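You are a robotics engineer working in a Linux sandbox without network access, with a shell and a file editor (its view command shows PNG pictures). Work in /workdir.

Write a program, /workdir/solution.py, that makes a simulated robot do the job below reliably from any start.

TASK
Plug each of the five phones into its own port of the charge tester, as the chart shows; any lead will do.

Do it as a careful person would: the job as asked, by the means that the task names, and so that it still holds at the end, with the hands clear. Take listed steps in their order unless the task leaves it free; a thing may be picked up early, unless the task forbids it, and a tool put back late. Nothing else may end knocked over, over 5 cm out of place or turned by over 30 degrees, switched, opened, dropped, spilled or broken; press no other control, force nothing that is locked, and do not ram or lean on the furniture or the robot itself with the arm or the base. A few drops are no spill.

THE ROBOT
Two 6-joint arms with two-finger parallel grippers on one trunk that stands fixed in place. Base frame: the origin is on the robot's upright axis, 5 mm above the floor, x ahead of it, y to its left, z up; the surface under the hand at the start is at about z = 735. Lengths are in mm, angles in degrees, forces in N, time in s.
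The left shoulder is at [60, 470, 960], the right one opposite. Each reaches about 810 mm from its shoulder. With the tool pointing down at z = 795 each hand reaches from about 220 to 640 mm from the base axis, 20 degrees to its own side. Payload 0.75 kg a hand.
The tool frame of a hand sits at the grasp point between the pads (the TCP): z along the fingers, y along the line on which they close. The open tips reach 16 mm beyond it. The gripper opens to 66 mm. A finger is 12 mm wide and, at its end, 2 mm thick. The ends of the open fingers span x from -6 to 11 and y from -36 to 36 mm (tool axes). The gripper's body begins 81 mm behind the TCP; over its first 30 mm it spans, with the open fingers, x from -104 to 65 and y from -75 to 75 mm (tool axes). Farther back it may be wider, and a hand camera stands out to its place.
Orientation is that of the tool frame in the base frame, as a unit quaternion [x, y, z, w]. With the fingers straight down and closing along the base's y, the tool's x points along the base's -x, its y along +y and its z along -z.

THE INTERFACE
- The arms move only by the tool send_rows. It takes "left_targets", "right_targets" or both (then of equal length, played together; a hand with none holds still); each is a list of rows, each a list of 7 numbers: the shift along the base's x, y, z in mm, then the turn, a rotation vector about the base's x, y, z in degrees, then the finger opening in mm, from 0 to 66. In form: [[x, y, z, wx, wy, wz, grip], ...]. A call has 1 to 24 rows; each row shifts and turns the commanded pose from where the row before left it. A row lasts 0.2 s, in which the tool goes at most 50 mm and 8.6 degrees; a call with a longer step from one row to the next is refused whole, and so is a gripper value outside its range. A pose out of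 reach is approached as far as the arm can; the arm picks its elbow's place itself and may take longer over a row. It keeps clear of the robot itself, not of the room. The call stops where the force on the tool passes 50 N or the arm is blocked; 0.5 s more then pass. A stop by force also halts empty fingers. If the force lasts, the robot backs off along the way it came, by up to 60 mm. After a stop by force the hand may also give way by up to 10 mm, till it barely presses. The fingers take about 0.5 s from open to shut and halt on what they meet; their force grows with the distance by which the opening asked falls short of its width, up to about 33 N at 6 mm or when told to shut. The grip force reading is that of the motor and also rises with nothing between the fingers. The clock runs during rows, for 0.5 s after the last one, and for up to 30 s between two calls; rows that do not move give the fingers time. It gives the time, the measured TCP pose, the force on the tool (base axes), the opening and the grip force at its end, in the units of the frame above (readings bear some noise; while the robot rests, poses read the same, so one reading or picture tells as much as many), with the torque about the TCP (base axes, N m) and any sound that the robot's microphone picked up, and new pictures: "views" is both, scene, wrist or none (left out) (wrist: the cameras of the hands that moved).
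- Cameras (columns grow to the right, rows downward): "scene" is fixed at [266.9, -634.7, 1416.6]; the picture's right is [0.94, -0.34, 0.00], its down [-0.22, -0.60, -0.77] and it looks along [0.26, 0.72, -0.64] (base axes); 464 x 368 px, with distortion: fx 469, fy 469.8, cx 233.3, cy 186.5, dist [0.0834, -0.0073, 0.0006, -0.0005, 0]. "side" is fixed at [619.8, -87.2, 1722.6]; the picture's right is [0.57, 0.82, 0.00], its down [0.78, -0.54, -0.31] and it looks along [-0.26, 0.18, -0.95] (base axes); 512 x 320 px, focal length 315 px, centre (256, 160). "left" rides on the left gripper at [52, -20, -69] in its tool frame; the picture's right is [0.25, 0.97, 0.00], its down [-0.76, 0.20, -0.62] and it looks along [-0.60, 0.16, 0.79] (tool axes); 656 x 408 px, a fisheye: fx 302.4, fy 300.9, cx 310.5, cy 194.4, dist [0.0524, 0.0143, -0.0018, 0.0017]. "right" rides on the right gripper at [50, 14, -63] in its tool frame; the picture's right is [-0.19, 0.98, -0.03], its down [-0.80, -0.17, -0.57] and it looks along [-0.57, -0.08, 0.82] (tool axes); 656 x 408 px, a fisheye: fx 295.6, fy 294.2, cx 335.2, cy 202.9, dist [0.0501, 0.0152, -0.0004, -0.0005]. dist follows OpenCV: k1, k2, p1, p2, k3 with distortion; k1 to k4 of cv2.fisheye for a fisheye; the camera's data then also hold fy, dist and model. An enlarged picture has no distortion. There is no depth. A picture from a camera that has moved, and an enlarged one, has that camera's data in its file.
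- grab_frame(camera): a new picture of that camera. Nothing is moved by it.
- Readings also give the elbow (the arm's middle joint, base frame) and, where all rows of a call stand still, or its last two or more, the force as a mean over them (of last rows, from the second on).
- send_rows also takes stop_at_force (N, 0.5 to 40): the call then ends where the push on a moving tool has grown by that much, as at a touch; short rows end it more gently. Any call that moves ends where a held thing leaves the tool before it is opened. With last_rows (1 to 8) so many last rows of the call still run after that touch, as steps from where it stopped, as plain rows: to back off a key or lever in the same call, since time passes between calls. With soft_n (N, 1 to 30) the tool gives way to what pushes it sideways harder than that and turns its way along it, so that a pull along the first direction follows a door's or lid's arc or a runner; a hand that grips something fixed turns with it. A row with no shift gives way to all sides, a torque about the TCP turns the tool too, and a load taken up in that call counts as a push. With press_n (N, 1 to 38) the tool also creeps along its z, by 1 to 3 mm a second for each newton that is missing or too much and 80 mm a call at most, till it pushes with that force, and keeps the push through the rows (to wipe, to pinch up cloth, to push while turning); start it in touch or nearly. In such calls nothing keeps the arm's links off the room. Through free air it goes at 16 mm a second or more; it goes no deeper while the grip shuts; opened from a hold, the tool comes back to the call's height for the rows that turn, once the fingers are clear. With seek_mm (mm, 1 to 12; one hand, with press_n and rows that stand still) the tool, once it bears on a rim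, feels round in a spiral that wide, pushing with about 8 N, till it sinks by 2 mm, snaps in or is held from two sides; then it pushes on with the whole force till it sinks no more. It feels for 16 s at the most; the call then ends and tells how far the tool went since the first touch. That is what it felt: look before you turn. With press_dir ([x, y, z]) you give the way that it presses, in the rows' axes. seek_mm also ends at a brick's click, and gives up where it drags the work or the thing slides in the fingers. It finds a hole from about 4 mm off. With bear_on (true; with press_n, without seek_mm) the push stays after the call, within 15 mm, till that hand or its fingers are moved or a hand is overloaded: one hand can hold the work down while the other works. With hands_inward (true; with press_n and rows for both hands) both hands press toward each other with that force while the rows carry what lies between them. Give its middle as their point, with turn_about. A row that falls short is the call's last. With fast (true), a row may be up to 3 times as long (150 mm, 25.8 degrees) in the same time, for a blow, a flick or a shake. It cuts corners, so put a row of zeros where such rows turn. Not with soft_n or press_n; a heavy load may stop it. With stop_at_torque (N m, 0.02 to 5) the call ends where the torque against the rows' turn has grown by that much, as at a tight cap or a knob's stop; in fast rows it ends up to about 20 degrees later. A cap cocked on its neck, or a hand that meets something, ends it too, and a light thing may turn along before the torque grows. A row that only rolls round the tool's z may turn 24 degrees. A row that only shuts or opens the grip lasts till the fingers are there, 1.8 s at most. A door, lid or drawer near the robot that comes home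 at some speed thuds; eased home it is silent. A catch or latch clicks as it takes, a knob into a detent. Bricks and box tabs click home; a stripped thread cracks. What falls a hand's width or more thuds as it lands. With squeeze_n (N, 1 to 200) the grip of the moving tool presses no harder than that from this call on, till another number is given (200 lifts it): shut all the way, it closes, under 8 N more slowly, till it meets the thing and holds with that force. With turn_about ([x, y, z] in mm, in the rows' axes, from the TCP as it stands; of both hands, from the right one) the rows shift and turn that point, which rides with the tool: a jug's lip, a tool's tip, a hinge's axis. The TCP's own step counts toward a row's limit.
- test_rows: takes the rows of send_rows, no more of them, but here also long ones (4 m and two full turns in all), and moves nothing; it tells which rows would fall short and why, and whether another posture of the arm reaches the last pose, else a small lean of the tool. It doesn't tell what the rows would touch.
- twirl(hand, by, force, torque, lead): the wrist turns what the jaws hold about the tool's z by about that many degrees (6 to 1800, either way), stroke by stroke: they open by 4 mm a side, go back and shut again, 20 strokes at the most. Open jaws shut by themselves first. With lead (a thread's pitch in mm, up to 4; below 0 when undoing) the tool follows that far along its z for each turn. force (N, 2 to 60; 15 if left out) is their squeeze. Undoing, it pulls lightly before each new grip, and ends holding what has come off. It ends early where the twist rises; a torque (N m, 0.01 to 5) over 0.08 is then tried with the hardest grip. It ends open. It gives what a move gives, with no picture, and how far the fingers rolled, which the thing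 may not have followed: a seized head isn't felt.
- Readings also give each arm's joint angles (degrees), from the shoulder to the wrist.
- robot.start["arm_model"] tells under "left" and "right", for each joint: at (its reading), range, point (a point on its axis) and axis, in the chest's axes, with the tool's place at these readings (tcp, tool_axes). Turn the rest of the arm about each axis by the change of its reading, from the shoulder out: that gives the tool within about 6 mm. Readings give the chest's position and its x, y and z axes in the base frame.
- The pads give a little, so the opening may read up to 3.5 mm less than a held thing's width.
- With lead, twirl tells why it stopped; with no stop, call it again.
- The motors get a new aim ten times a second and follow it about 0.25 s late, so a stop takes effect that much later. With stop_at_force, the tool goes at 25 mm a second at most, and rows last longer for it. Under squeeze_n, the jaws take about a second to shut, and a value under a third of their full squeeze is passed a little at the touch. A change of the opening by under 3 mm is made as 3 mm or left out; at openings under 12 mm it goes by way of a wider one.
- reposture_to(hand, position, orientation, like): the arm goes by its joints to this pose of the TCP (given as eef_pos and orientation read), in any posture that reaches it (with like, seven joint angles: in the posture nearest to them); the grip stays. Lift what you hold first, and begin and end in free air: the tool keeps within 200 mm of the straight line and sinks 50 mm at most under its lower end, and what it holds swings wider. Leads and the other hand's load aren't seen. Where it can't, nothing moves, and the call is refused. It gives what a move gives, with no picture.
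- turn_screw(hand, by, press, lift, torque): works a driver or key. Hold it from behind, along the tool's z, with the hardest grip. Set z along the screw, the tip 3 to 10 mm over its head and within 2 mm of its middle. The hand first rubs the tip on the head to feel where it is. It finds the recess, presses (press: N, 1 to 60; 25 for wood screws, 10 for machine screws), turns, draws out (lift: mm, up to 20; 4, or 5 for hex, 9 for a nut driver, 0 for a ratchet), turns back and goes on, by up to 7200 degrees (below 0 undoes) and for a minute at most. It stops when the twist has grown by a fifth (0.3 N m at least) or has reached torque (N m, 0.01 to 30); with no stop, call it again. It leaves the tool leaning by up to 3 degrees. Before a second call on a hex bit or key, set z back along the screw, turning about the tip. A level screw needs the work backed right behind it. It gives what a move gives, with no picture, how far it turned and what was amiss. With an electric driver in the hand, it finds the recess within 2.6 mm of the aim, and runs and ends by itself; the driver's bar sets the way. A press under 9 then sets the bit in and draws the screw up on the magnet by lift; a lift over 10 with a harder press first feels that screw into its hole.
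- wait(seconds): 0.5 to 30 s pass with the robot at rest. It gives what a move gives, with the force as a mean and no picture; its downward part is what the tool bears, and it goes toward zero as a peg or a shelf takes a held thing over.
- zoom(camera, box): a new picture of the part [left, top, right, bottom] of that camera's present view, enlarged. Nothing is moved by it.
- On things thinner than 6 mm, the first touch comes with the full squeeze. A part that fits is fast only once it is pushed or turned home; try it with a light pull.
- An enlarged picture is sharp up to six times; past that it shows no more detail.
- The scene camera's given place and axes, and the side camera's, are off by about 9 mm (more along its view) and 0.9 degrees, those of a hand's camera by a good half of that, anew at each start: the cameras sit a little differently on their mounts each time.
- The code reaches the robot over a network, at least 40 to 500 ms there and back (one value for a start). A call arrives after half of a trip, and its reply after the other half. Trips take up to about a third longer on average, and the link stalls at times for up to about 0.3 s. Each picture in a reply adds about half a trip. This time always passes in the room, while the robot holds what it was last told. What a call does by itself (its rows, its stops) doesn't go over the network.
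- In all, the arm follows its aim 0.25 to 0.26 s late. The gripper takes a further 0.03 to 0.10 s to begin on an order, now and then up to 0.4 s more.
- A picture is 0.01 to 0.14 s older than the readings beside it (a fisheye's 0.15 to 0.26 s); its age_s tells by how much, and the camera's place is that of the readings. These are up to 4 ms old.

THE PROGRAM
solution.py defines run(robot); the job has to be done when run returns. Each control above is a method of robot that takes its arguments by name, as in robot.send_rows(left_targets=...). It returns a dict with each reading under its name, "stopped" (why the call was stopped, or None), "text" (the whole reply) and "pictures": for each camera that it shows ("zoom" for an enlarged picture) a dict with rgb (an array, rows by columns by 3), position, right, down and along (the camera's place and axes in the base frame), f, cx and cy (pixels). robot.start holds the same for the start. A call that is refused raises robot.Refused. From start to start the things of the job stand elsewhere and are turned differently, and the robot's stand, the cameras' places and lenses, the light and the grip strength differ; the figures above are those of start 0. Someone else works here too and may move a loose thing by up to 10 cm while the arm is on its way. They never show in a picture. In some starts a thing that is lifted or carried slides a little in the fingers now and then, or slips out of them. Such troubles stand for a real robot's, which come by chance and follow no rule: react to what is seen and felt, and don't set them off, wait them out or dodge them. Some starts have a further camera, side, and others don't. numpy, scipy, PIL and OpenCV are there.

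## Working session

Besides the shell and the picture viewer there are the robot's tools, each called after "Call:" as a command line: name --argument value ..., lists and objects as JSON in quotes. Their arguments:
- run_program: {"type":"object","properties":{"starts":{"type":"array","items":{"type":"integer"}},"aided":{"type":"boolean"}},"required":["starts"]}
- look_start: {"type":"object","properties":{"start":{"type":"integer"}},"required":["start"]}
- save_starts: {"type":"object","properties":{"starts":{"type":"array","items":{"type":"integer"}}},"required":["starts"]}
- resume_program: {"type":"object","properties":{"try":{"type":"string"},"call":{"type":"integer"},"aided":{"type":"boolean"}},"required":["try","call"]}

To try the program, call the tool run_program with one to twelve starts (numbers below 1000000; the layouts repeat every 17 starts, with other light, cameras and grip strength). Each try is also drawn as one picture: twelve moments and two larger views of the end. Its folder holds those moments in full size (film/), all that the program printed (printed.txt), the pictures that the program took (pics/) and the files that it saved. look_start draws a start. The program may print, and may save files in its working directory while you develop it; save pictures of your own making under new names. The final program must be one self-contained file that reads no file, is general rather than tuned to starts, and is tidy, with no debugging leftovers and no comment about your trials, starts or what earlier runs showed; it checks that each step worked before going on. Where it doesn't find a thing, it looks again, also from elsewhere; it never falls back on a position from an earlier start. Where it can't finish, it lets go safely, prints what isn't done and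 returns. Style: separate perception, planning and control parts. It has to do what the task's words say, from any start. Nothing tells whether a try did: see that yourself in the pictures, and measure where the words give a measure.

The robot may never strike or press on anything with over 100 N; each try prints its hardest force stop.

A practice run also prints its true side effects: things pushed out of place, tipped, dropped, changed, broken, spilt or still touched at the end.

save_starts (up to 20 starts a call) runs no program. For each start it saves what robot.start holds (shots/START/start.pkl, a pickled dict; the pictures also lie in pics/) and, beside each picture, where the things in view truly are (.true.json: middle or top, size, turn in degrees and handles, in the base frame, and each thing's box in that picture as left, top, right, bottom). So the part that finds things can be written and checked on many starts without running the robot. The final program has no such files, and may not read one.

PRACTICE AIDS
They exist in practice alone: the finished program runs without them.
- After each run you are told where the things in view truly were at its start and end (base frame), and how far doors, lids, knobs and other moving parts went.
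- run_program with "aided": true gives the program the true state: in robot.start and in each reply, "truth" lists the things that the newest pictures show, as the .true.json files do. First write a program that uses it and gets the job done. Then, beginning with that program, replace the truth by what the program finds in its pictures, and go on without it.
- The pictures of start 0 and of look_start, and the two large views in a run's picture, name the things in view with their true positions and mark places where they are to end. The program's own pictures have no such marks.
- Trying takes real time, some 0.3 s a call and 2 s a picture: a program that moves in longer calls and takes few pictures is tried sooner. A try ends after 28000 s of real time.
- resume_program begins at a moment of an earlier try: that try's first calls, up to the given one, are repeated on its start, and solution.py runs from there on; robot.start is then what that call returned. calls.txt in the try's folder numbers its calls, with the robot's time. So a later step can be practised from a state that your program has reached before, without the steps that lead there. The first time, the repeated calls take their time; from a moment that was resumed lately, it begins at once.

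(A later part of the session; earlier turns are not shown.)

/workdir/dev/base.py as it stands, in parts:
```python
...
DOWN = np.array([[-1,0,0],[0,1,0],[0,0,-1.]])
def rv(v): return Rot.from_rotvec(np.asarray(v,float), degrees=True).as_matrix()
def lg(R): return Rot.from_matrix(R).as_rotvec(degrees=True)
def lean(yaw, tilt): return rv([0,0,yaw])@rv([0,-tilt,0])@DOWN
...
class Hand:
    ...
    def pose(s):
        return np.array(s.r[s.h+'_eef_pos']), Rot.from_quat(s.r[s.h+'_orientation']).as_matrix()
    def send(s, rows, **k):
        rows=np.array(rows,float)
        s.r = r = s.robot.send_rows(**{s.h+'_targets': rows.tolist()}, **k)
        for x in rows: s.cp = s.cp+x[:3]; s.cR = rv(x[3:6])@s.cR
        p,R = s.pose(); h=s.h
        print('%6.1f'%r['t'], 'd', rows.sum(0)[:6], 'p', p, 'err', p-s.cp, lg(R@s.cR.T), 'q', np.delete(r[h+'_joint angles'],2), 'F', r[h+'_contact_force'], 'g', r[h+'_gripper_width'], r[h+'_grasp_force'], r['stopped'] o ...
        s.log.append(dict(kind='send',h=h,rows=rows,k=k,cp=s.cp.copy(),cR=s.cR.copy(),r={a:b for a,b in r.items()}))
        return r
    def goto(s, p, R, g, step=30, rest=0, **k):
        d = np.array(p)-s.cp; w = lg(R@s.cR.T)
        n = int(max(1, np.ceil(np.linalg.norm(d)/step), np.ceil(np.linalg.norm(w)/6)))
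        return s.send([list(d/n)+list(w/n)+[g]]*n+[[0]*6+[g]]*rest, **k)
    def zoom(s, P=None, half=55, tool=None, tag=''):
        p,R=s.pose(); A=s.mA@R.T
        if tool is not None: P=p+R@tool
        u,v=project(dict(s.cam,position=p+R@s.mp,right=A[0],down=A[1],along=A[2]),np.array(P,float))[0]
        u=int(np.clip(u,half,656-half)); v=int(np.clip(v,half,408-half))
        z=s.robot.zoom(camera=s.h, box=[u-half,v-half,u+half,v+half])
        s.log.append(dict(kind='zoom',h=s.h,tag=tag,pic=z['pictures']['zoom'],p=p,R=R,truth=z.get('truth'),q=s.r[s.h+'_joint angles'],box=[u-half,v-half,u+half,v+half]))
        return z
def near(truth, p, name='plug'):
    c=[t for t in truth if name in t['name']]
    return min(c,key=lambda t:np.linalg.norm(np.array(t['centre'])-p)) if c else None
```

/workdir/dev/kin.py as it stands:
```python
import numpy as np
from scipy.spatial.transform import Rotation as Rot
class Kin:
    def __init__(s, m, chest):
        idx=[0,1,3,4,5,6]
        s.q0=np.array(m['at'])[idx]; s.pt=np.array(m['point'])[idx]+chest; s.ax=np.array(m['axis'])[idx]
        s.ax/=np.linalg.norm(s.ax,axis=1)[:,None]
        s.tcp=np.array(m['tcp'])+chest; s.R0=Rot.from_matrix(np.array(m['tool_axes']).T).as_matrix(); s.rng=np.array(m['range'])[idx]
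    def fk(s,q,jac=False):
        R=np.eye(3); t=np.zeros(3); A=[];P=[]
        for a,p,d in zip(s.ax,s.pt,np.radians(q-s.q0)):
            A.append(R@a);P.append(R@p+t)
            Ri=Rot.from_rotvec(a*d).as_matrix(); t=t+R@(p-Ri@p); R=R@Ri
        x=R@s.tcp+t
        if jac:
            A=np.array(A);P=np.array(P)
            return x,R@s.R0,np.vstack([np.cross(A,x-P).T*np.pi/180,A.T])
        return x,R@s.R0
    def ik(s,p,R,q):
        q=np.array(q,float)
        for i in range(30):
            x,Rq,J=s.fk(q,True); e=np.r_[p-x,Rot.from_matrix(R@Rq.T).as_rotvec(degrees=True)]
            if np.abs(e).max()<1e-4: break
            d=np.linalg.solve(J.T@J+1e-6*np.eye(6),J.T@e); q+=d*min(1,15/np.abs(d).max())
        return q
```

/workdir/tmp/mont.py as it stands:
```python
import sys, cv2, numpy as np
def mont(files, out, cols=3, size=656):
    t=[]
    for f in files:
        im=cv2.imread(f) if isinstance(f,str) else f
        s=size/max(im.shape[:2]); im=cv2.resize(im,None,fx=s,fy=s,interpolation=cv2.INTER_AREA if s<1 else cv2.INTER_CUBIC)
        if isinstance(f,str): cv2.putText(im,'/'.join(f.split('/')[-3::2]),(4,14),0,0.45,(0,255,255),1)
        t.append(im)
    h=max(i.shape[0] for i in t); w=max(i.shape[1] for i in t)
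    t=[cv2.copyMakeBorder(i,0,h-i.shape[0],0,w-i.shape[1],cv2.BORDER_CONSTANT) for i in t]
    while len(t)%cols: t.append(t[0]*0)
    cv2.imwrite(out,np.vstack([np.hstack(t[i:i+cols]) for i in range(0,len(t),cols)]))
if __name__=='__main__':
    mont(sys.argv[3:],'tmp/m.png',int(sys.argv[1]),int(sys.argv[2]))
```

View /workdir/tmp/m.png

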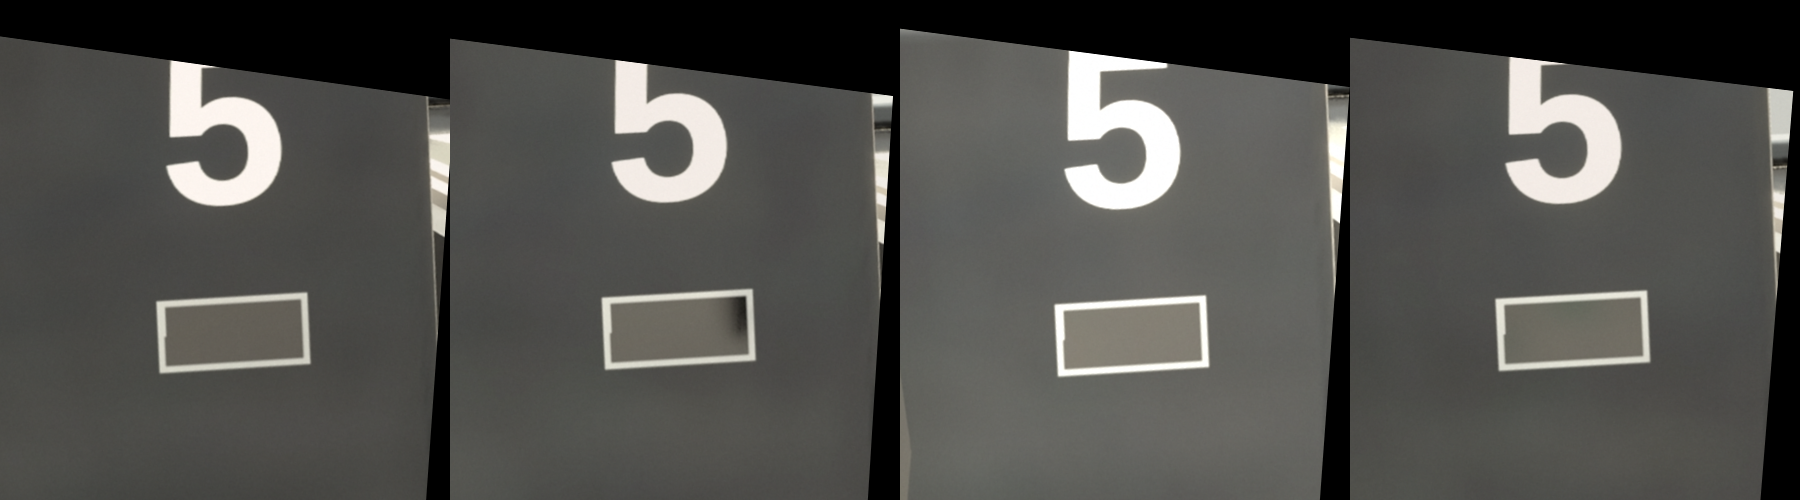

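Call:
run_program --starts '[0]' --aided true

```text
start 0: the program ran to its end; ended at 22 s after 33 calls; force stops 0; side effects: none; picture: runs/004_start0/film.png
truly, at the start (base frame, mm): white charging lead middle [319.0, 278.0, 737.0]; wide lead plug middle [456.0, 302.0, 739.0], turned -94.0 degrees; slim lead plug middle [438.0, 236.0, 739.0], turned -87.0 degrees; blue charging lead middle [314.0, 186.0, 737.0]; wide lead plug middle [450.0, 151.0, 739.0], turned -108.0 degrees; slim lead plug middle [419.0, 131.0, 739.0], turned -105.0 degrees; black charging lead middle [287.0, 105.0, 737.0]; wide lead plug middle [417.0, 48.0, 739.0], turned -138.0 degrees; slim lead plug middle [363.0, 27.0, 739.0], turned -78.0 degrees; teal charging lead middle [319.0, -62.0, 737.0]; wide lead plug middle [411.0, 17.0, 739.0], turned -76.0 degrees; slim lead plug middle [461.0, -53.0, 739.0], turned -90.0 degrees; purple charging lead middle [324.0, -180.0, 737.0]; wide lead plug middle [453.0, -175.0, 739.0], turned -100.0 degrees; slim lead plug middle [453.0, -193.0, 739.0], turned -86.0 degrees; cased phone middle [550.0, 232.0, 775.0], turned -82.0 degrees
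truly, at the end (base frame, mm): white charging lead middle [319.0, 278.0, 737.0]; wide lead plug middle [456.0, 302.0, 739.0], turned -94.0 degrees; slim lead plug middle [438.0, 236.0, 739.0], turned -87.0 degrees; blue charging lead middle [314.0, 186.0, 737.0]; wide lead plug middle [450.0, 151.0, 739.0], turned -108.0 degrees; slim lead plug middle [419.0, 131.0, 739.0], turned -105.0 degrees; black charging lead middle [287.0, 105.0, 737.0]; wide lead plug middle [417.0, 48.0, 739.0], turned -138.0 degrees; slim lead plug middle [363.0, 27.0, 739.0], turned -78.0 degrees; teal charging lead middle [319.0, -62.0, 737.0]; wide lead plug middle [411.0, 17.0, 739.0], turned -76.0 degrees; slim lead plug middle [461.0, -53.0, 739.0], turned -90.0 degrees; purple charging lead middle [324.0, -180.0, 737.0]; wide lead plug middle [453.0, -175.0, 739.0], turned -100.0 degrees; slim lead plug middle [453.0, -193.0, 739.0], turned -86.0 degrees; cased phone middle [597.0, -120.0, 775.0], turned -82.0 degrees
75.8] F [-0.2, 0.1, 2.8] g 65.9 0.0  
   5.3 d [  81.1    42.2  -132.7     0.85  -35.46    0.02] p [419.6 -55.4 884.2] err [-0.4 -2.4  4.2] [0.69 0.09 0.1 ] q [ 59.3  32.5  83.9 -38.9  50.7  81.2] F [0.5, 0.3, 1.5] g 65.9 0.0  
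   7.1 d [ 30.   0. -90.   0.  -0.   0.] p [445.3 -57.7 790.6] err [-4.7 -4.7  0.6] [-0.1   0.09  0.69] q [ 56.6  44.2  82.4 -45.4  41.8  87.6] F [-3.8, -5.2, 2.4] g 30.0 0.1  
   8.1 d [ 4.7   4.7  -0.6   0.1  -0.09 -0.69] p [450.2 -51.6 789.4] err [-4.5 -3.3  0. ] [-0.02  0.28  0.83] q [ 56.5  45.7  79.7 -44.3  42.8  86.6] F [-5.4, -5.9, 2.4] g 30.0 0.0  
   9.6 d [ -0.2   -1.4  -24.4   -0.07  -0.2   -0.14] p [451.  -53.9 765.2] err [-3.5 -4.2  0.2] [-0.14  0.12  0.44] q [ 56.5  48.6  79.5 -46.9  41.4  90.2] F [-3.3, -5.6, 2.8] g 30.0 0.0  
  11.1 d [ 0.  0. -3.  0.  0.  0.] p [450.8 -54.2 762.3] err [-3.7 -4.5  0.3] [-0.28  0.12  0.51] q [ 56.5  48.9  79.5 -47.1  41.2  90.3] F [-3.8, -4.3, 3.4] g 30.0 0.0  
  12.3 d [ 0.  0. -3.  0.  0.  0.] p [450.7 -54.4 760.2] err [-3.8 -4.7  1.2] [-0.28  0.12  0.51] q [ 56.5  49.2  79.5 -47.4  41.   90.7] F [-3.3, -3.5, 2.7] g 30.0 0.1  
  13.5 d [ 0.  0. -3.  0.  0.  0.] p [451.  -54.1 756.6] err [-3.5 -4.4  0.6] [-0.28  0.12  0.51] q [ 56.5  49.6  79.3 -47.5  40.9  90.9] F [-3.9, -5.3, 3.0] g 30.0 0.0  
  14.7 d [ 0.  0. -3.  0.  0.  0.] p [450.9 -54.  754.5] err [-3.6 -4.3  1.5] [-0.17  0.12  0.55] q [ 56.5  49.9  79.3 -47.8  40.6  91.3] F [-4.6, -5.4, 4.0] g 30.1 0.7  
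  15.8 d [ 0.  0. -3.  0.  0.  0.] p [451.  -53.6 754.4] err [-3.5 -3.9  4.4] [-0.28  0.01  0.51] q [ 56.6  49.9  79.3 -48.2  40.6  91.5] F [-7.2, -6.8, 8.5] g 30.5 1.9  
  17.0 d [ 0.  0. -3.  0.  0.  0.] p [451.1 -53.2 754.6] err [-3.4 -3.5  7.6] [-0.36 -0.24  0.73] q [ 56.6  50.   79.3 -48.5  40.6  91.7] F [-9.0, -8.9, 13.3] g 30.9 3.5  
  18.2 d [ 0.  0. -3.  0.  0.  0.] p [451.1 -52.9 754.5] err [-3.4 -3.2 10.5] [-0.39 -0.46  0.84] q [ 56.7  50.1  79.2 -48.8  40.6  91.8] F [-11.9, -13.6, 18.0] g 31.4 4.7  
  19.3 d [ 0.  0. -3.  0.  0.  0.] p [451.3 -52.4 754.4] err [-3.2 -2.7 13.4] [-0.68 -0.6   0.99] q [ 56.8  50.2  79.1 -49.   40.8  91.8] F [-15.1, -17.1, 23.3] g 31.9 6.5  
  20.5 d [ 0.  0. -3.  0.  0.  0.] p [451.4 -52.1 754.4] err [-3.1 -2.4 16.4] [-0.65 -0.82  0.88] q [ 56.9  50.3  79.  -49.3  40.9  92.2] F [-17.1, -16.3, 26.1] g 32.2 7.6  
  21.6 d [ 0.  0. -3.  0.  0.  0.] p [451.5 -51.9 754.3] err [-3.  -2.2 19.3] [-0.68 -0.93  0.99] q [ 56.9  50.3  79.  -49.6  40.9  92.4] F [-19.6, -19.6, 28.8] g 32.5 8.9
```

```bash
cd /workdir && P=runs/004_start0/pics; ls $P/*zoom.png | tr '\n' ' '; F=($(ls $P/*zoom.png)); python3 tmp/mont.py 4 480 ${F[0]} ${F[1]} ${F[2]} ${F[3]} ${F[4]} ${F[5]} ${F[8]} ${F[9]} ${F[10]} ${F[15]} ${F[16]} ${F[17]}
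```

```text
runs/004_start0/pics/006_zoom.png runs/004_start0/pics/007_zoom.png runs/004_start0/pics/008_zoom.png runs/004_start0/pics/010_zoom.png runs/004_start0/pics/011_zoom.png runs/004_start0/pics/012_zoom.png runs/004_start0/pics/015_zoom.png runs/004_start0/pics/017_zoom.png runs/004_start0/pics/019_zoom.png runs/004_start0/pics/021_zoom.png runs/004_start0/pics/023_zoom.png runs/004_start0/pics/026_zoom.png runs/004_start0/pics/028_zoom.png runs/004_start0/pics/030_zoom.png runs/004_start0/pics/032_zoom.png runs/004_start0/pics/034_zoom.png runs/004_start0/pics/035_zoom.png runs/004_start0/pics/036_zoom.png 
```

View /workdir/tmp/m.png

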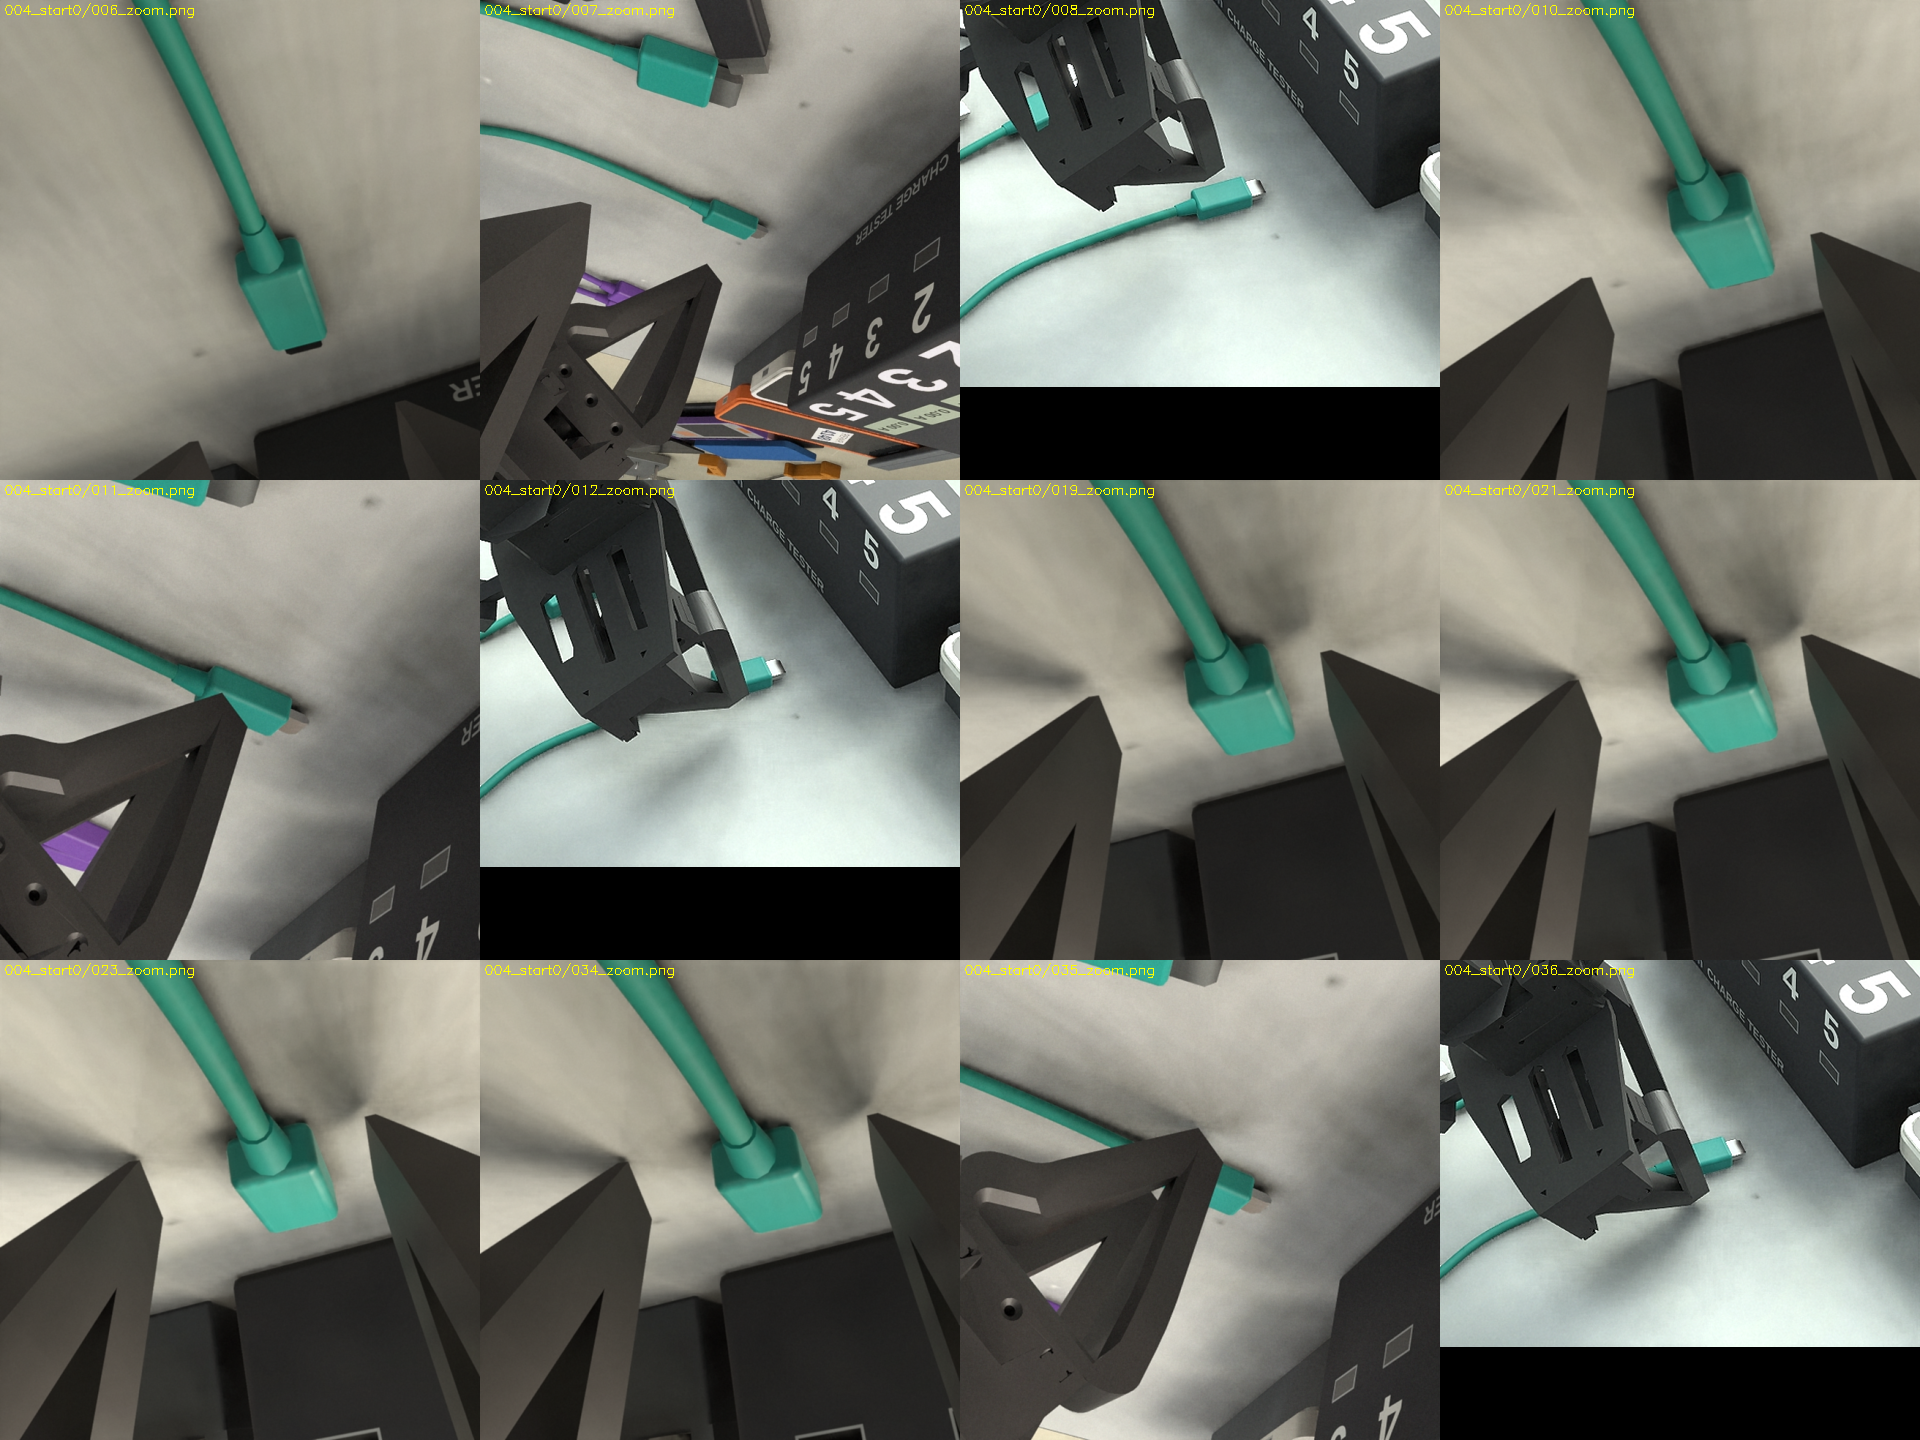

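```bash
cd /workdir && cat > dev/ctl.py <<'EOF'
class Arm(Hand):
    def __init__(s, robot, h, log):
        super().__init__(robot,h,log)
        s.K=Kin(robot.start['arm_model'][h],np.array([0,0,960.]))
        s.w=np.array([.18,.95,.35,.2,.2,.22]); s.c=np.zeros(6); s.g=s.r[h+'_gripper_width']
    def q(s):
        q=np.delete(s.r[s.h+'_joint angles'],2); p,R=s.pose()
        x,Rq,J=s.K.fk(q,True); e=np.r_[p-x,lg(R@Rq.T)]
        W=1/np.array([.12]*3+[.05]*3)**2
        return q+np.linalg.solve(J.T@(J*W[:,None])+np.eye(6)/.03**2,J.T@(W*e))
    def qc(s): return s.K.ik(s.cp,s.cR,s.q())
    def move(s,p,R,g=None,rest=1,step=30,**k):
        if g is not None: s.g=g
        q0=s.q(); qt=s.K.ik(np.array(p,float),R,q0); d=qt-q0
        lag=np.where(np.abs(d)>.03,s.c+s.w*np.sign(d),s.qc()-q0)
        r=s.goto(*s.K.fk(qt+lag),s.g,rest=rest,step=step,**k)
        q1=s.q(); m=q1-q0; lag=s.qc()-q1
        if not r['stopped']: s.c=np.where(np.abs(m)>.12,lag-s.w*np.sign(m),s.c)
        pa,Ra=s.K.fk(q1)
        print('        miss',pa-p,lg(Ra@R.T),'dq',q1-qt,'c',s.c)
        return r
EOF
cat > dev/e4.py <<'EOF'
def run(robot):
    log=[]
    try: body(robot,log)
    finally: pickle.dump(log,open('log.pkl','wb'))
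def body(robot,log):
    L=Arm(robot,'left',log); H=Arm(robot,'right',log)
    L.move([420,200,900],lean(-75,35),66)
    R=lean(0,35)
    H.move([420,-53,880],R,30)
    R=rv([-2,0,0])@R
    H.move([455,-50,790],R)
    H.move([455,-50,765],R)
    H.move([455,-50,755],R,step=5)
    H.zoom([461,-53,745],100)
    H.g=0; H.send([[0]*6+[0]]*4)
    z=H.zoom([461,-53,745],100); print(near(z['truth'],H.pose()[0]))
    H.move([455,-50,800],R,step=15)
    z=H.zoom(tool=[0,0,12],half=70); print(near(z['truth'],H.pose()[0]))
    R=rv([0,0,8])@R; a=rv([0,0,8])[:,0]
    S=np.array([527.7,-129.7,774.5])
    p=S-a*50+[0,0,16]
    H.move(p,R,step=15)
    for back in (45,35,27,22):
        z=H.zoom(tool=[0,0,12],half=70); t=near(z['truth'],H.pose()[0]); print(t, near(z['truth'],S,'phone'))
        p=H.pose()[0]+S-a*back-t['centre']
        R=rv([0,0,8-(t['yaw']+90)])@H.pose()[1]
        H.move(p,R,step=4)
    def look():
        z=H.zoom(tool=[0,0,12],half=70); t=near(z['truth'],H.pose()[0]); print(t)
        robot.zoom(camera='scene',box=[250,225,328,303])
    look(); robot.grab_frame(camera='right')
    H.send([[0]*6+[0]]*4,press_n=15,press_dir=a.tolist(),seek_mm=4)
    look()
    H.send([[0]*6+[0]]*4,press_n=15,press_dir=a.tolist(),seek_mm=4)
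    look()
EOF
cat dev/base.py dev/kin.py dev/ctl.py dev/e4.py > solution.py
```

```text
(no output)
```

Call:
run_program --starts '[0]' --aided true

```text
start 0: the program ran to its end; ended at 51 s after 28 calls; force stops 0; side effects: ch teal lead c is still touched; picture: runs/005_start0/film.png
truly, at the start (base frame, mm): white charging lead middle [319.0, 278.0, 737.0]; wide lead plug middle [456.0, 302.0, 739.0], turned -94.0 degrees; slim lead plug middle [438.0, 236.0, 739.0], turned -87.0 degrees; blue charging lead middle [314.0, 186.0, 737.0]; wide lead plug middle [450.0, 151.0, 739.0], turned -108.0 degrees; slim lead plug middle [419.0, 131.0, 739.0], turned -105.0 degrees; black charging lead middle [287.0, 105.0, 737.0]; wide lead plug middle [417.0, 48.0, 739.0], turned -138.0 degrees; slim lead plug middle [363.0, 27.0, 739.0], turned -78.0 degrees; teal charging lead middle [319.0, -62.0, 737.0]; wide lead plug middle [411.0, 17.0, 739.0], turned -76.0 degrees; slim lead plug middle [461.0, -53.0, 739.0], turned -90.0 degrees; purple charging lead middle [324.0, -180.0, 737.0]; wide lead plug middle [453.0, -175.0, 739.0], turned -100.0 degrees; slim lead plug middle [453.0, -193.0, 739.0], turned -86.0 degrees; cased phone middle [550.0, 232.0, 775.0], turned -82.0 degrees
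truly, at the end (base frame, mm): white charging lead middle [319.0, 278.0, 737.0]; wide lead plug middle [456.0, 302.0, 739.0], turned -94.0 degrees; slim lead plug middle [438.0, 236.0, 739.0], turned -87.0 degrees; blue charging lead middle [314.0, 186.0, 737.0]; wide lead plug middle [450.0, 151.0, 739.0], turned -108.0 degrees; slim lead plug middle [419.0, 131.0, 739.0], turned -105.0 degrees; black charging lead middle [287.0, 105.0, 737.0]; wide lead plug middle [417.0, 48.0, 739.0], turned -138.0 degrees; slim lead plug middle [363.0, 27.0, 739.0], turned -78.0 degrees; teal charging lead middle [358.0, -111.0, 747.0]; wide lead plug middle [418.0, 18.0, 739.0], turned -60.0 degrees; slim lead plug middle [516.0, -131.0, 776.0], turned -81.0 degrees; purple charging lead middle [324.0, -181.0, 737.0]; wide lead plug middle [453.0, -175.0, 739.0], turned -99.0 degrees; slim lead plug middle [453.0, -193.0, 739.0], turned -86.0 degrees; cased phone middle [597.0, -120.0, 775.0], turned -82.0 degrees
miss [ 0.57  0.04 -0.86] [-0.39  0.23  0.09] dq [-0.03  0.25 -0.44  0.88  0.37 -1.16] c [ 0.09 -0.12 -0.95 -0.21  1.11  0.63]
{'name': 'slim lead plug', 'centre': [494.0, -134.0, 774.0], 'size': [12.0, 8.0, 36.0], 'yaw': -82.0, 'tilt': 91, 'foot_top_z': [770.0, 778.0]} {'name': 'cased phone', 'centre': [597.0, -120.0, 775.0], 'size': [68.0, 140.0, 13.0], 'yaw': -82.0, 'tilt': 0, 'foot_top_z': [768.0, 781.0]}
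  21.4 d [ 6.76 -2.18  0.26 -0.61  0.03 -0.44] p [ 494.2 -135.2  789.3] err [-5.12 -1.46  0.62] [0.45 0.33 0.92] q [ 44.9  38.4  94.9 -51.8  26.4  77.5] F [-4.7, -4.3, 1.8] g 10.6 33.0  
        miss [-0.45 -2.63 -0.54] [-0.06  0.07 -0.25] dq [-0.15 -0.17  0.46 -0.32 -0.07  0.44] c [ 0.24  0.05 -1.41  0.11  1.11  0.19]
{'name': 'slim lead plug', 'centre': [500.0, -136.0, 774.0], 'size': [12.0, 8.0, 36.0], 'yaw': -82.0, 'tilt': 91, 'foot_top_z': [770.0, 778.0]} {'name': 'cased phone', 'centre': [597.0, -120.0, 775.0], 'size': [68.0, 140.0, 13.0], 'yaw': -82.0, 'tilt': 0, 'foot_top_z': [768.0, 781.0]}
  22.8 d [5.7  3.49 0.36 0.07 0.08 0.04] p [ 500.2 -132.2  790.3] err [-4.82 -1.94  1.26] [0.28 0.24 0.84] q [ 44.7  39.2  93.1 -50.   27.   75.3] F [-4.6, -4.5, 2.1] g 10.6 32.5  
        miss [-0.02 -0.34  0.53] [-0.08 -0.01 -0.  ] dq [-0.   -0.08  0.03  0.05  0.1  -0.12] c [ 0.24  0.13 -1.44  0.06  1.01  0.31]
{'name': 'slim lead plug', 'centre': [506.0, -133.0, 775.0], 'size': [12.0, 8.0, 36.0], 'yaw': -82.0, 'tilt': 91, 'foot_top_z': [771.0, 779.0]}
  32.6 d [0. 0. 0. 0. 0. 0.] p [ 511.2 -129.4  790.1] err [6.18 0.86 1.06] [-2.08  3.77  0.84] q [ 43.7  41.5  86.5 -38.1  32.3  61.5] F [-1.2, -2.4, 2.6] g 10.6 32.5 stopped in row 4 (right hand): it sank and bears again, or is held from two sides; the commanded pose is now the measured one ['the right tool went since the first touch: [6.5, 0.8, 0.6]', 'heard: snap', 'stopped in row 4 (right hand): it sank and bears again, or is held from two sides; the commanded pose is now the measured one']
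{'name': 'slim lead plug', 'centre': [516.0, -131.0, 775.0], 'size': [12.0, 8.0, 36.0], 'yaw': -82.0, 'tilt': 90, 'foot_top_z': [771.0, 779.0]}
  50.3 d [0. 0. 0. 0. 0. 0.] p [ 512.3 -129.4  790.5] err [7.28 0.86 1.46] [-3.44  6.83  3.11] q [ 42.8  42.1  83.9 -30.6  34.7  51.4] F [-20.8, -4.8, -3.3] g 10.6 33.3  ['the right tool went since the first touch: [1.3, -0.3, 0.5]']
{'name': 'slim lead plug', 'centre': [516.0, -131.0, 776.0], 'size': [12.0, 8.0, 36.0], 'yaw': -81.0, 'tilt': 89, 'foot_top_z': [772.0, 780.0]}
```

```bash
cd /workdir && d=$(ls -d runs/* | tail -1); cat $d/printed.txt | sed 's/  */ /g' | head -28; P=$d/pics; python3 tmp/mont.py 4 480 $(ls $P/*.png | tail -n +5)
```

```text
 3.6 d [ 48.71 10.74 -138.12 -24.04 -28.99 -71.97] p [418.7 202.4 895.7] err [-0.01 0.16 4.62] [-0.74 0.27 -0.7 ] q [ 25.1 13.4 113.1 45. 39.7 -82.1] F [0.4, -0.1, 2.9] g 65.9 0.0 
 miss [-1.2 2.33 -4.3 ] [-0.2 1.26 -0.53] dq [-0.67 0.73 -0.14 0.69 1.31 -1.05] c [ 0.67 -0.73 0.14 -0.69 -1.31 1.05]
 5.6 d [ 78.67 41.14 -143.28 0.02 -34.98 0.5 ] p [417. -54.8 872.1] err [-0.57 -0.74 2.68] [ 0.47 -0.16 0.49] q [ 59.6 33.6 84.2 -39.6 50.3 81.5] F [0.2, 1.4, 2.0] g 30.0 0.0 
 miss [-3.07 -1.92 -7.79] [-0.44 0.3 0.69] dq [ 0.1 0.14 1.28 -0.36 -1.03 0.19] c [-0.1 -0.14 -1.28 0.36 1.03 -0.19]
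 7.0 d [ 42.78 5.06 -78.94 -0.98 -0.75 -1.07] p [456.1 -52.4 789.6] err [-4.25 -3.39 -0.88] [-0.25 0.1 0.44] q [ 56.4 47.1 76.9 -43.9 45.8 84.7] F [-3.7, -6.1, 2.9] g 30.0 0.0 
 miss [ 1.14 -2.52 -0.39] [-0.1 -0.11 -0.36] dq [-0.18 -0.06 0.27 -0.31 0.02 0.41] c [ 0.07 -0.08 -1.56 0.67 1.01 -0.61]
 8.0 d [ -3.71 4.96 -24.77 0.09 0.06 0.7 ] p [454.5 -49.4 765.7] err [-2.14 -5.35 -0. ] [-0.19 0.04 0.02] q [ 56.7 50.1 76.2 -45.6 44. 87.2] F [-3.0, -6.5, 2.4] g 30.0 0.0 
 miss [-0.37 0.62 0.66] [ 0.05 -0.14 -0.11] dq [ 0.11 -0.02 -0.05 -0.14 0.13 0.28] c [-0.04 -0.06 -1.51 0.8 0.88 -0.89]
 9.4 d [ 3.09 -3.17 -10.73 -0.05 0.12 -0.26] p [456.3 -51. 755. ] err [-3.43 -3.78 0.02] [-0.24 0.29 0.6 ] q [ 56.4 51.3 76. -46. 43.1 87.4] F [-3.5, -5.2, 2.8] g 30.0 0.0 
 miss [ 1.29 -1.01 0.04] [-0.1 0.14 0.17] dq [-0.22 -0.03 -0.01 0.22 -0.11 -0.56] c [ 0.18 -0.03 -1.5 0.59 0.98 -0.33]
 11.2 d [0. 0. 0. 0. 0. 0.] p [456.8 -50. 755.4] err [-2.93 -2.78 0.42] [ 0.16 -0.07 0.49] q [ 56.4 51.3 76. -46.3 42.8 88. ] F [-1.4, -1.8, 1.9] g 10.6 33.1 
{'name': 'slim lead plug', 'centre': [462.0, -52.0, 739.0], 'size': [12.0, 8.0, 36.0], 'yaw': -91.0, 'tilt': 90, 'foot_top_z': [735.0, 743.0]}
 13.2 d [-4.5 3.37 59.74 0.73 -0.37 0.14] p [452.9 -48.4 798.5] err [ -2.33 -4.55 -16.22] [-1.12 0.91 0.17] q [ 56.9 46.3 76.1 -42.2 47.1 82.8] F [4.1, 5.0, -5.2] g 10.6 32.8 
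 miss [-2.18 1.58 -1.44] [-0.21 0.43 -0.07] dq [ 0.23 0.32 -0.5 0.66 0.52 -0.43] c [-0.05 -0.34 -1.5 -0.08 0.46 0.1 ]
{'name': 'slim lead plug', 'centre': [458.0, -50.0, 782.0], 'size': [12.0, 8.0, 36.0], 'yaw': -91.0, 'tilt': 90, 'foot_top_z': [778.0, 786.0]}
 15.5 d [ 32.23 -87.47 -5.74 0.32 -1.52 8.17] p [ 483.7 -135.2 799.1] err [-3.76 -3.88 -9.87] [-0.6 1.17 0.37] q [ 46.3 36.4 96.6 -52.4 28.1 80.7] F [5.3, 5.3, -3.6] g 10.6 33.0 
 miss [5.5 1.5 8.62] [ 0.8 -0.62 0.29] dq [-0.48 -0.71 -0.44 0.47 -0.41 -1.04] c [ 0.43 0.37 -1.05 -0.55 0.87 1.15]
{'name': 'slim lead plug', 'centre': [490.0, -136.0, 784.0], 'size': [12.0, 8.0, 36.0], 'yaw': -83.0, 'tilt': 91, 'foot_top_z': [779.0, 788.0]} {'name': 'cased phone', 'centre': [597.0, -120.0, 775.0], 'size': [68.0, 140.0, 13.0], 'yaw': -82.0, 'tilt': 0, 'foot_top_z': [768.0, 781.0]}
 18.1 d [-12.61 -1.27 -27.25 -1.16 1.27 1. ] p [ 474.2 -133.7 786.7] err [-0.65 -1.11 4.98] [ 0.71 -0.11 0.38] q [ 47.1 37.1 98.6 -56.9 26.4 85.6] F [1.2, -0.2, 2.0] g 10.6 32.9 
 miss [-2.69 1.43 -2.9 ] [ 0.16 -0.09 0.01] dq [ 0.36 0.24 0.34 -1.22 -0.24 1.68] c [ 0.06 0.12 -1.39 0.67 1.11 -0.53]
{'name': 'slim lead plug', 'centre': [480.0, -135.0, 771.0], 'size': [12.0, 8.0, 36.0], 'yaw': -83.0, 'tilt': 91, 'foot_top_z': [767.0, 775.0]} {'name': 'cased phone', 'centre': [597.0, -120.0, 775.0], 'size': [68.0, 140.0, 13.0], 'yaw': -82.0, 'tilt': 0, 'foot_top_z': [768.0, 781.0]}
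 20.1 d [17.71 1.03 6.7 0.45 -0.16 0.74] p [ 487.7 -133.2 789.4] err [-4.86 -1.64 0.98] [-0.11 0.26 0.73] q [ 45.6 38. 95.9 -52.8 26.3 79. ] F [-4.8, -3.6, 3.0] g 10.6 32.7 
 miss [ 0.57 0.04 -0.86] [-0.39 0.23 0.09] dq [-0.03 0.25 -0.44 0.88 0.37 -1.16] c [ 0.09 -0.12 -0.95 -0.21 1.11 0.63]
{'name': 'slim lead plug', 'centre': [494.0, -134.0, 774.0], 'size': [12.0, 8.0, 36.0], 'yaw': -82.0, 'tilt': 91, 'foot_top_z': [770.0, 778.0]} {'name': 'cased phone', 'centre': [597.0, -120.0, 775.0], 'size': [68.0, 140.0, 13.0], 'yaw': -82.0, 'tilt': 0, 'foot_top_z': [768.0, 781.0]}
 21.4 d [ 6.76 -2.18 0.26 -0.61 0.03 -0.44] p [ 494.2 -135.2 789.3] err [-5.12 -1.46 0.62] [0.45 0.33 0.92] q [ 44.9 38.4 94.9 -51.8 26.4 77.5] F [-4.7, -4.3, 1.8] g 10.6 33.0 
 miss [-0.45 -2.63 -0.54] [-0.06 0.07 -0.25] dq [-0.15 -0.17 0.46 -0.32 -0.07 0.44] c [ 0.24 0.05 -1.41 0.11 1.11 0.19]
{'name': 'slim lead plug', 'centre': [500.0, -136.0, 774.0], 'size': [12.0, 8.0, 36.0], 'yaw': -82.0, 'tilt': 91, 'foot_top_z': [770.0, 778.0]} {'name': 'cased phone', 'centre': [597.0, -120.0, 775.0], 'size': [68.0, 140.0, 13.0], 'yaw': -82.0, 'tilt': 0, 'foot_top_z': [768.0, 781.0]}
 22.8 d [5.7 3.49 0.36 0.07 0.08 0.04] p [ 500.2 -132.2 790.3] err [-4.82 -1.94 1.26] [0.28 0.24 0.84] q [ 44.7 39.2 93.1 -50. 27. 75.3] F [-4.6, -4.5, 2.1] g 10.6 32.5 
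```

View /workdir/tmp/m.png

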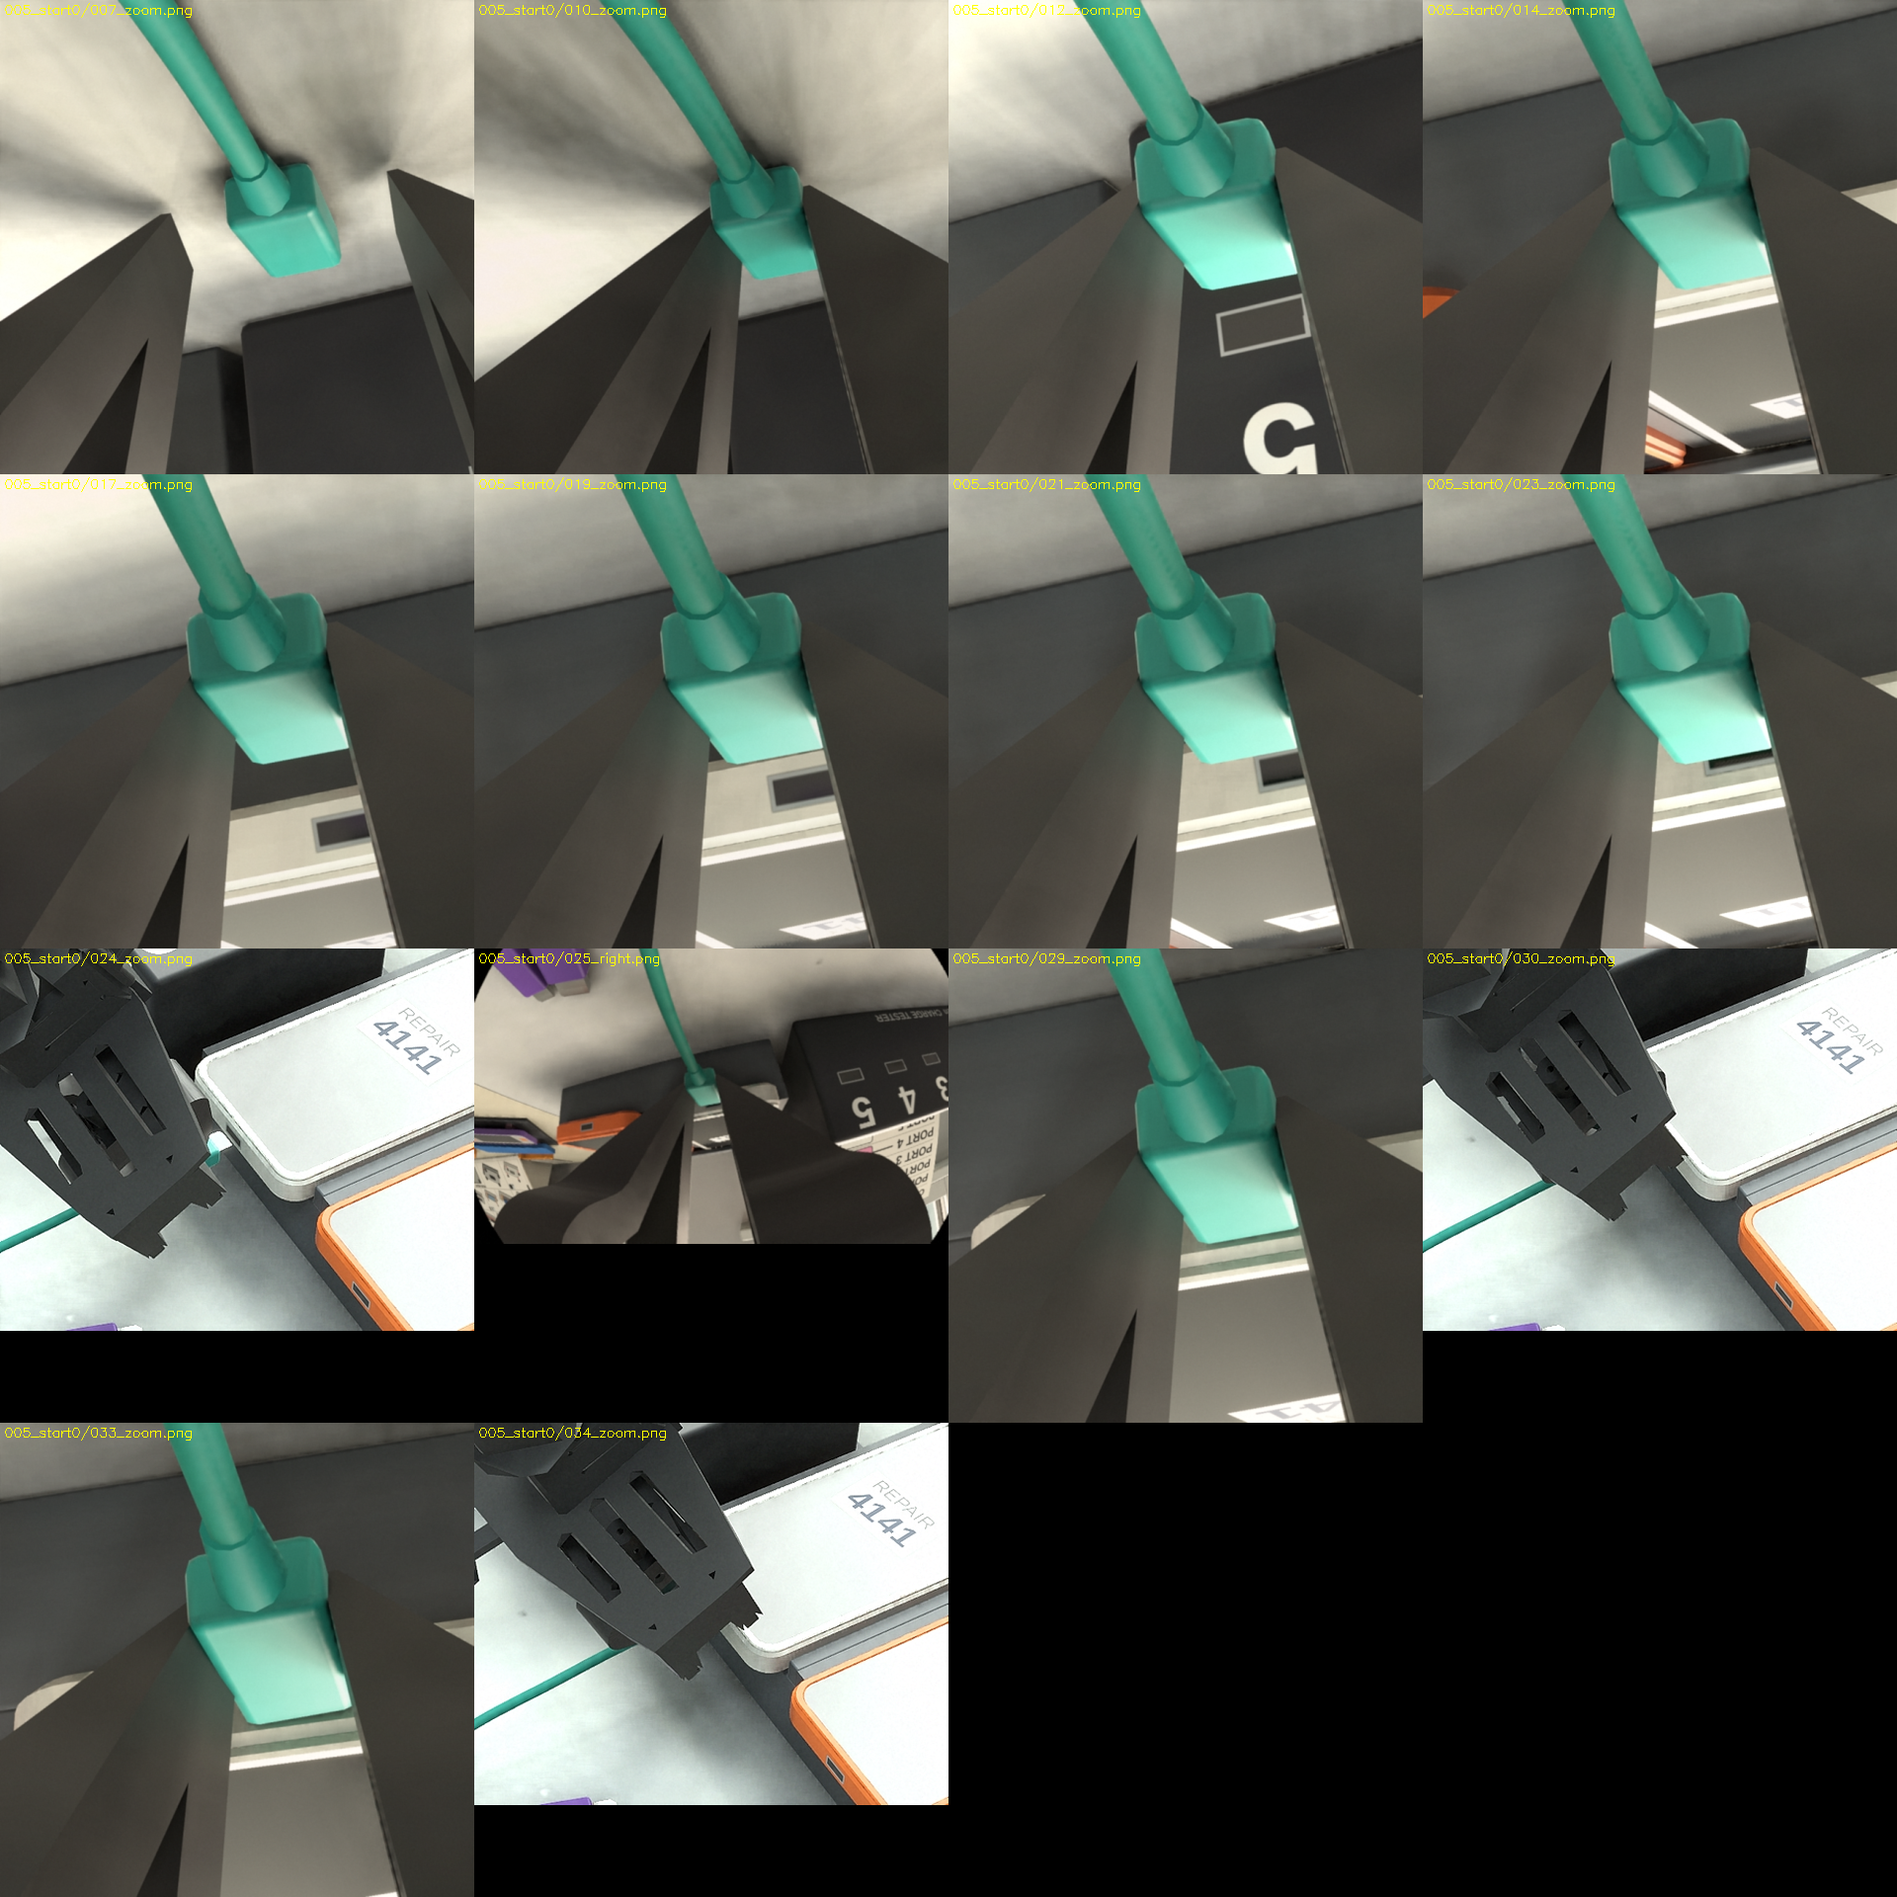

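```bash
cd /workdir && cat > dev/e5.py <<'EOF'
def run(robot):
    log=[]
    try: body(robot,log)
    finally: pickle.dump((robot.start,log),open('log.pkl','wb'))
    print(' '*3000)
def body(robot,log):
    L=Arm(robot,'left',log); H=Arm(robot,'right',log)
    for A in (L,H):
        A.send([[0]*6+[66]]*3)
        A.send([[0.01,0,0,0,0,0,66]]*3)
    L.goto([330,400,1000],DOWN,66)
    rng=np.random.default_rng(0)
    for A,sg in ((H,-1),(L,1)):
        for x,y,z,yaw,tilt in [(340,150,1000,0,0),(400,100,860,0,35),(470,30,850,10,35),(470,130,850,-10,35),(470,230,850,0,35),(450,330,850,10,35),(380,330,800,-30,25),(380,200,800,30,25),(380,80,800,0,35),(380,0,800,-10,35)]:
            A.goto([x,sg*y,z],lean(yaw*sg,tilt),66,rest=1)
            q=A.qc()
            for d in (2,-2,2,0):
                A.goto(*A.K.fk(q+d*np.array([.5,1,-.7,1,1,-1])),66,step=8,rest=1)
        A.goto([330,sg*400,1000],DOWN,66)
    H.send([[0,0,-3,0,0,0,66]]*8,stop_at_force=0.5)
    H.send([[0,0,3,0,0,0,66]]*8,stop_at_force=0.5)
    H.send([[0]*6+[66]]*3)
    H.send([[0.01,0,0,0,0,0,66]]*3)
    print(robot.test_rows(right_targets=[[0,0,0,0,0,0,66]])['text'])
    print(robot.test_rows(right_targets=[[600,0,0,0,0,0,66]])['text'])
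EOF
cat dev/base.py dev/kin.py dev/ctl.py dev/e5.py > solution.py
```

```text
(no output)
```

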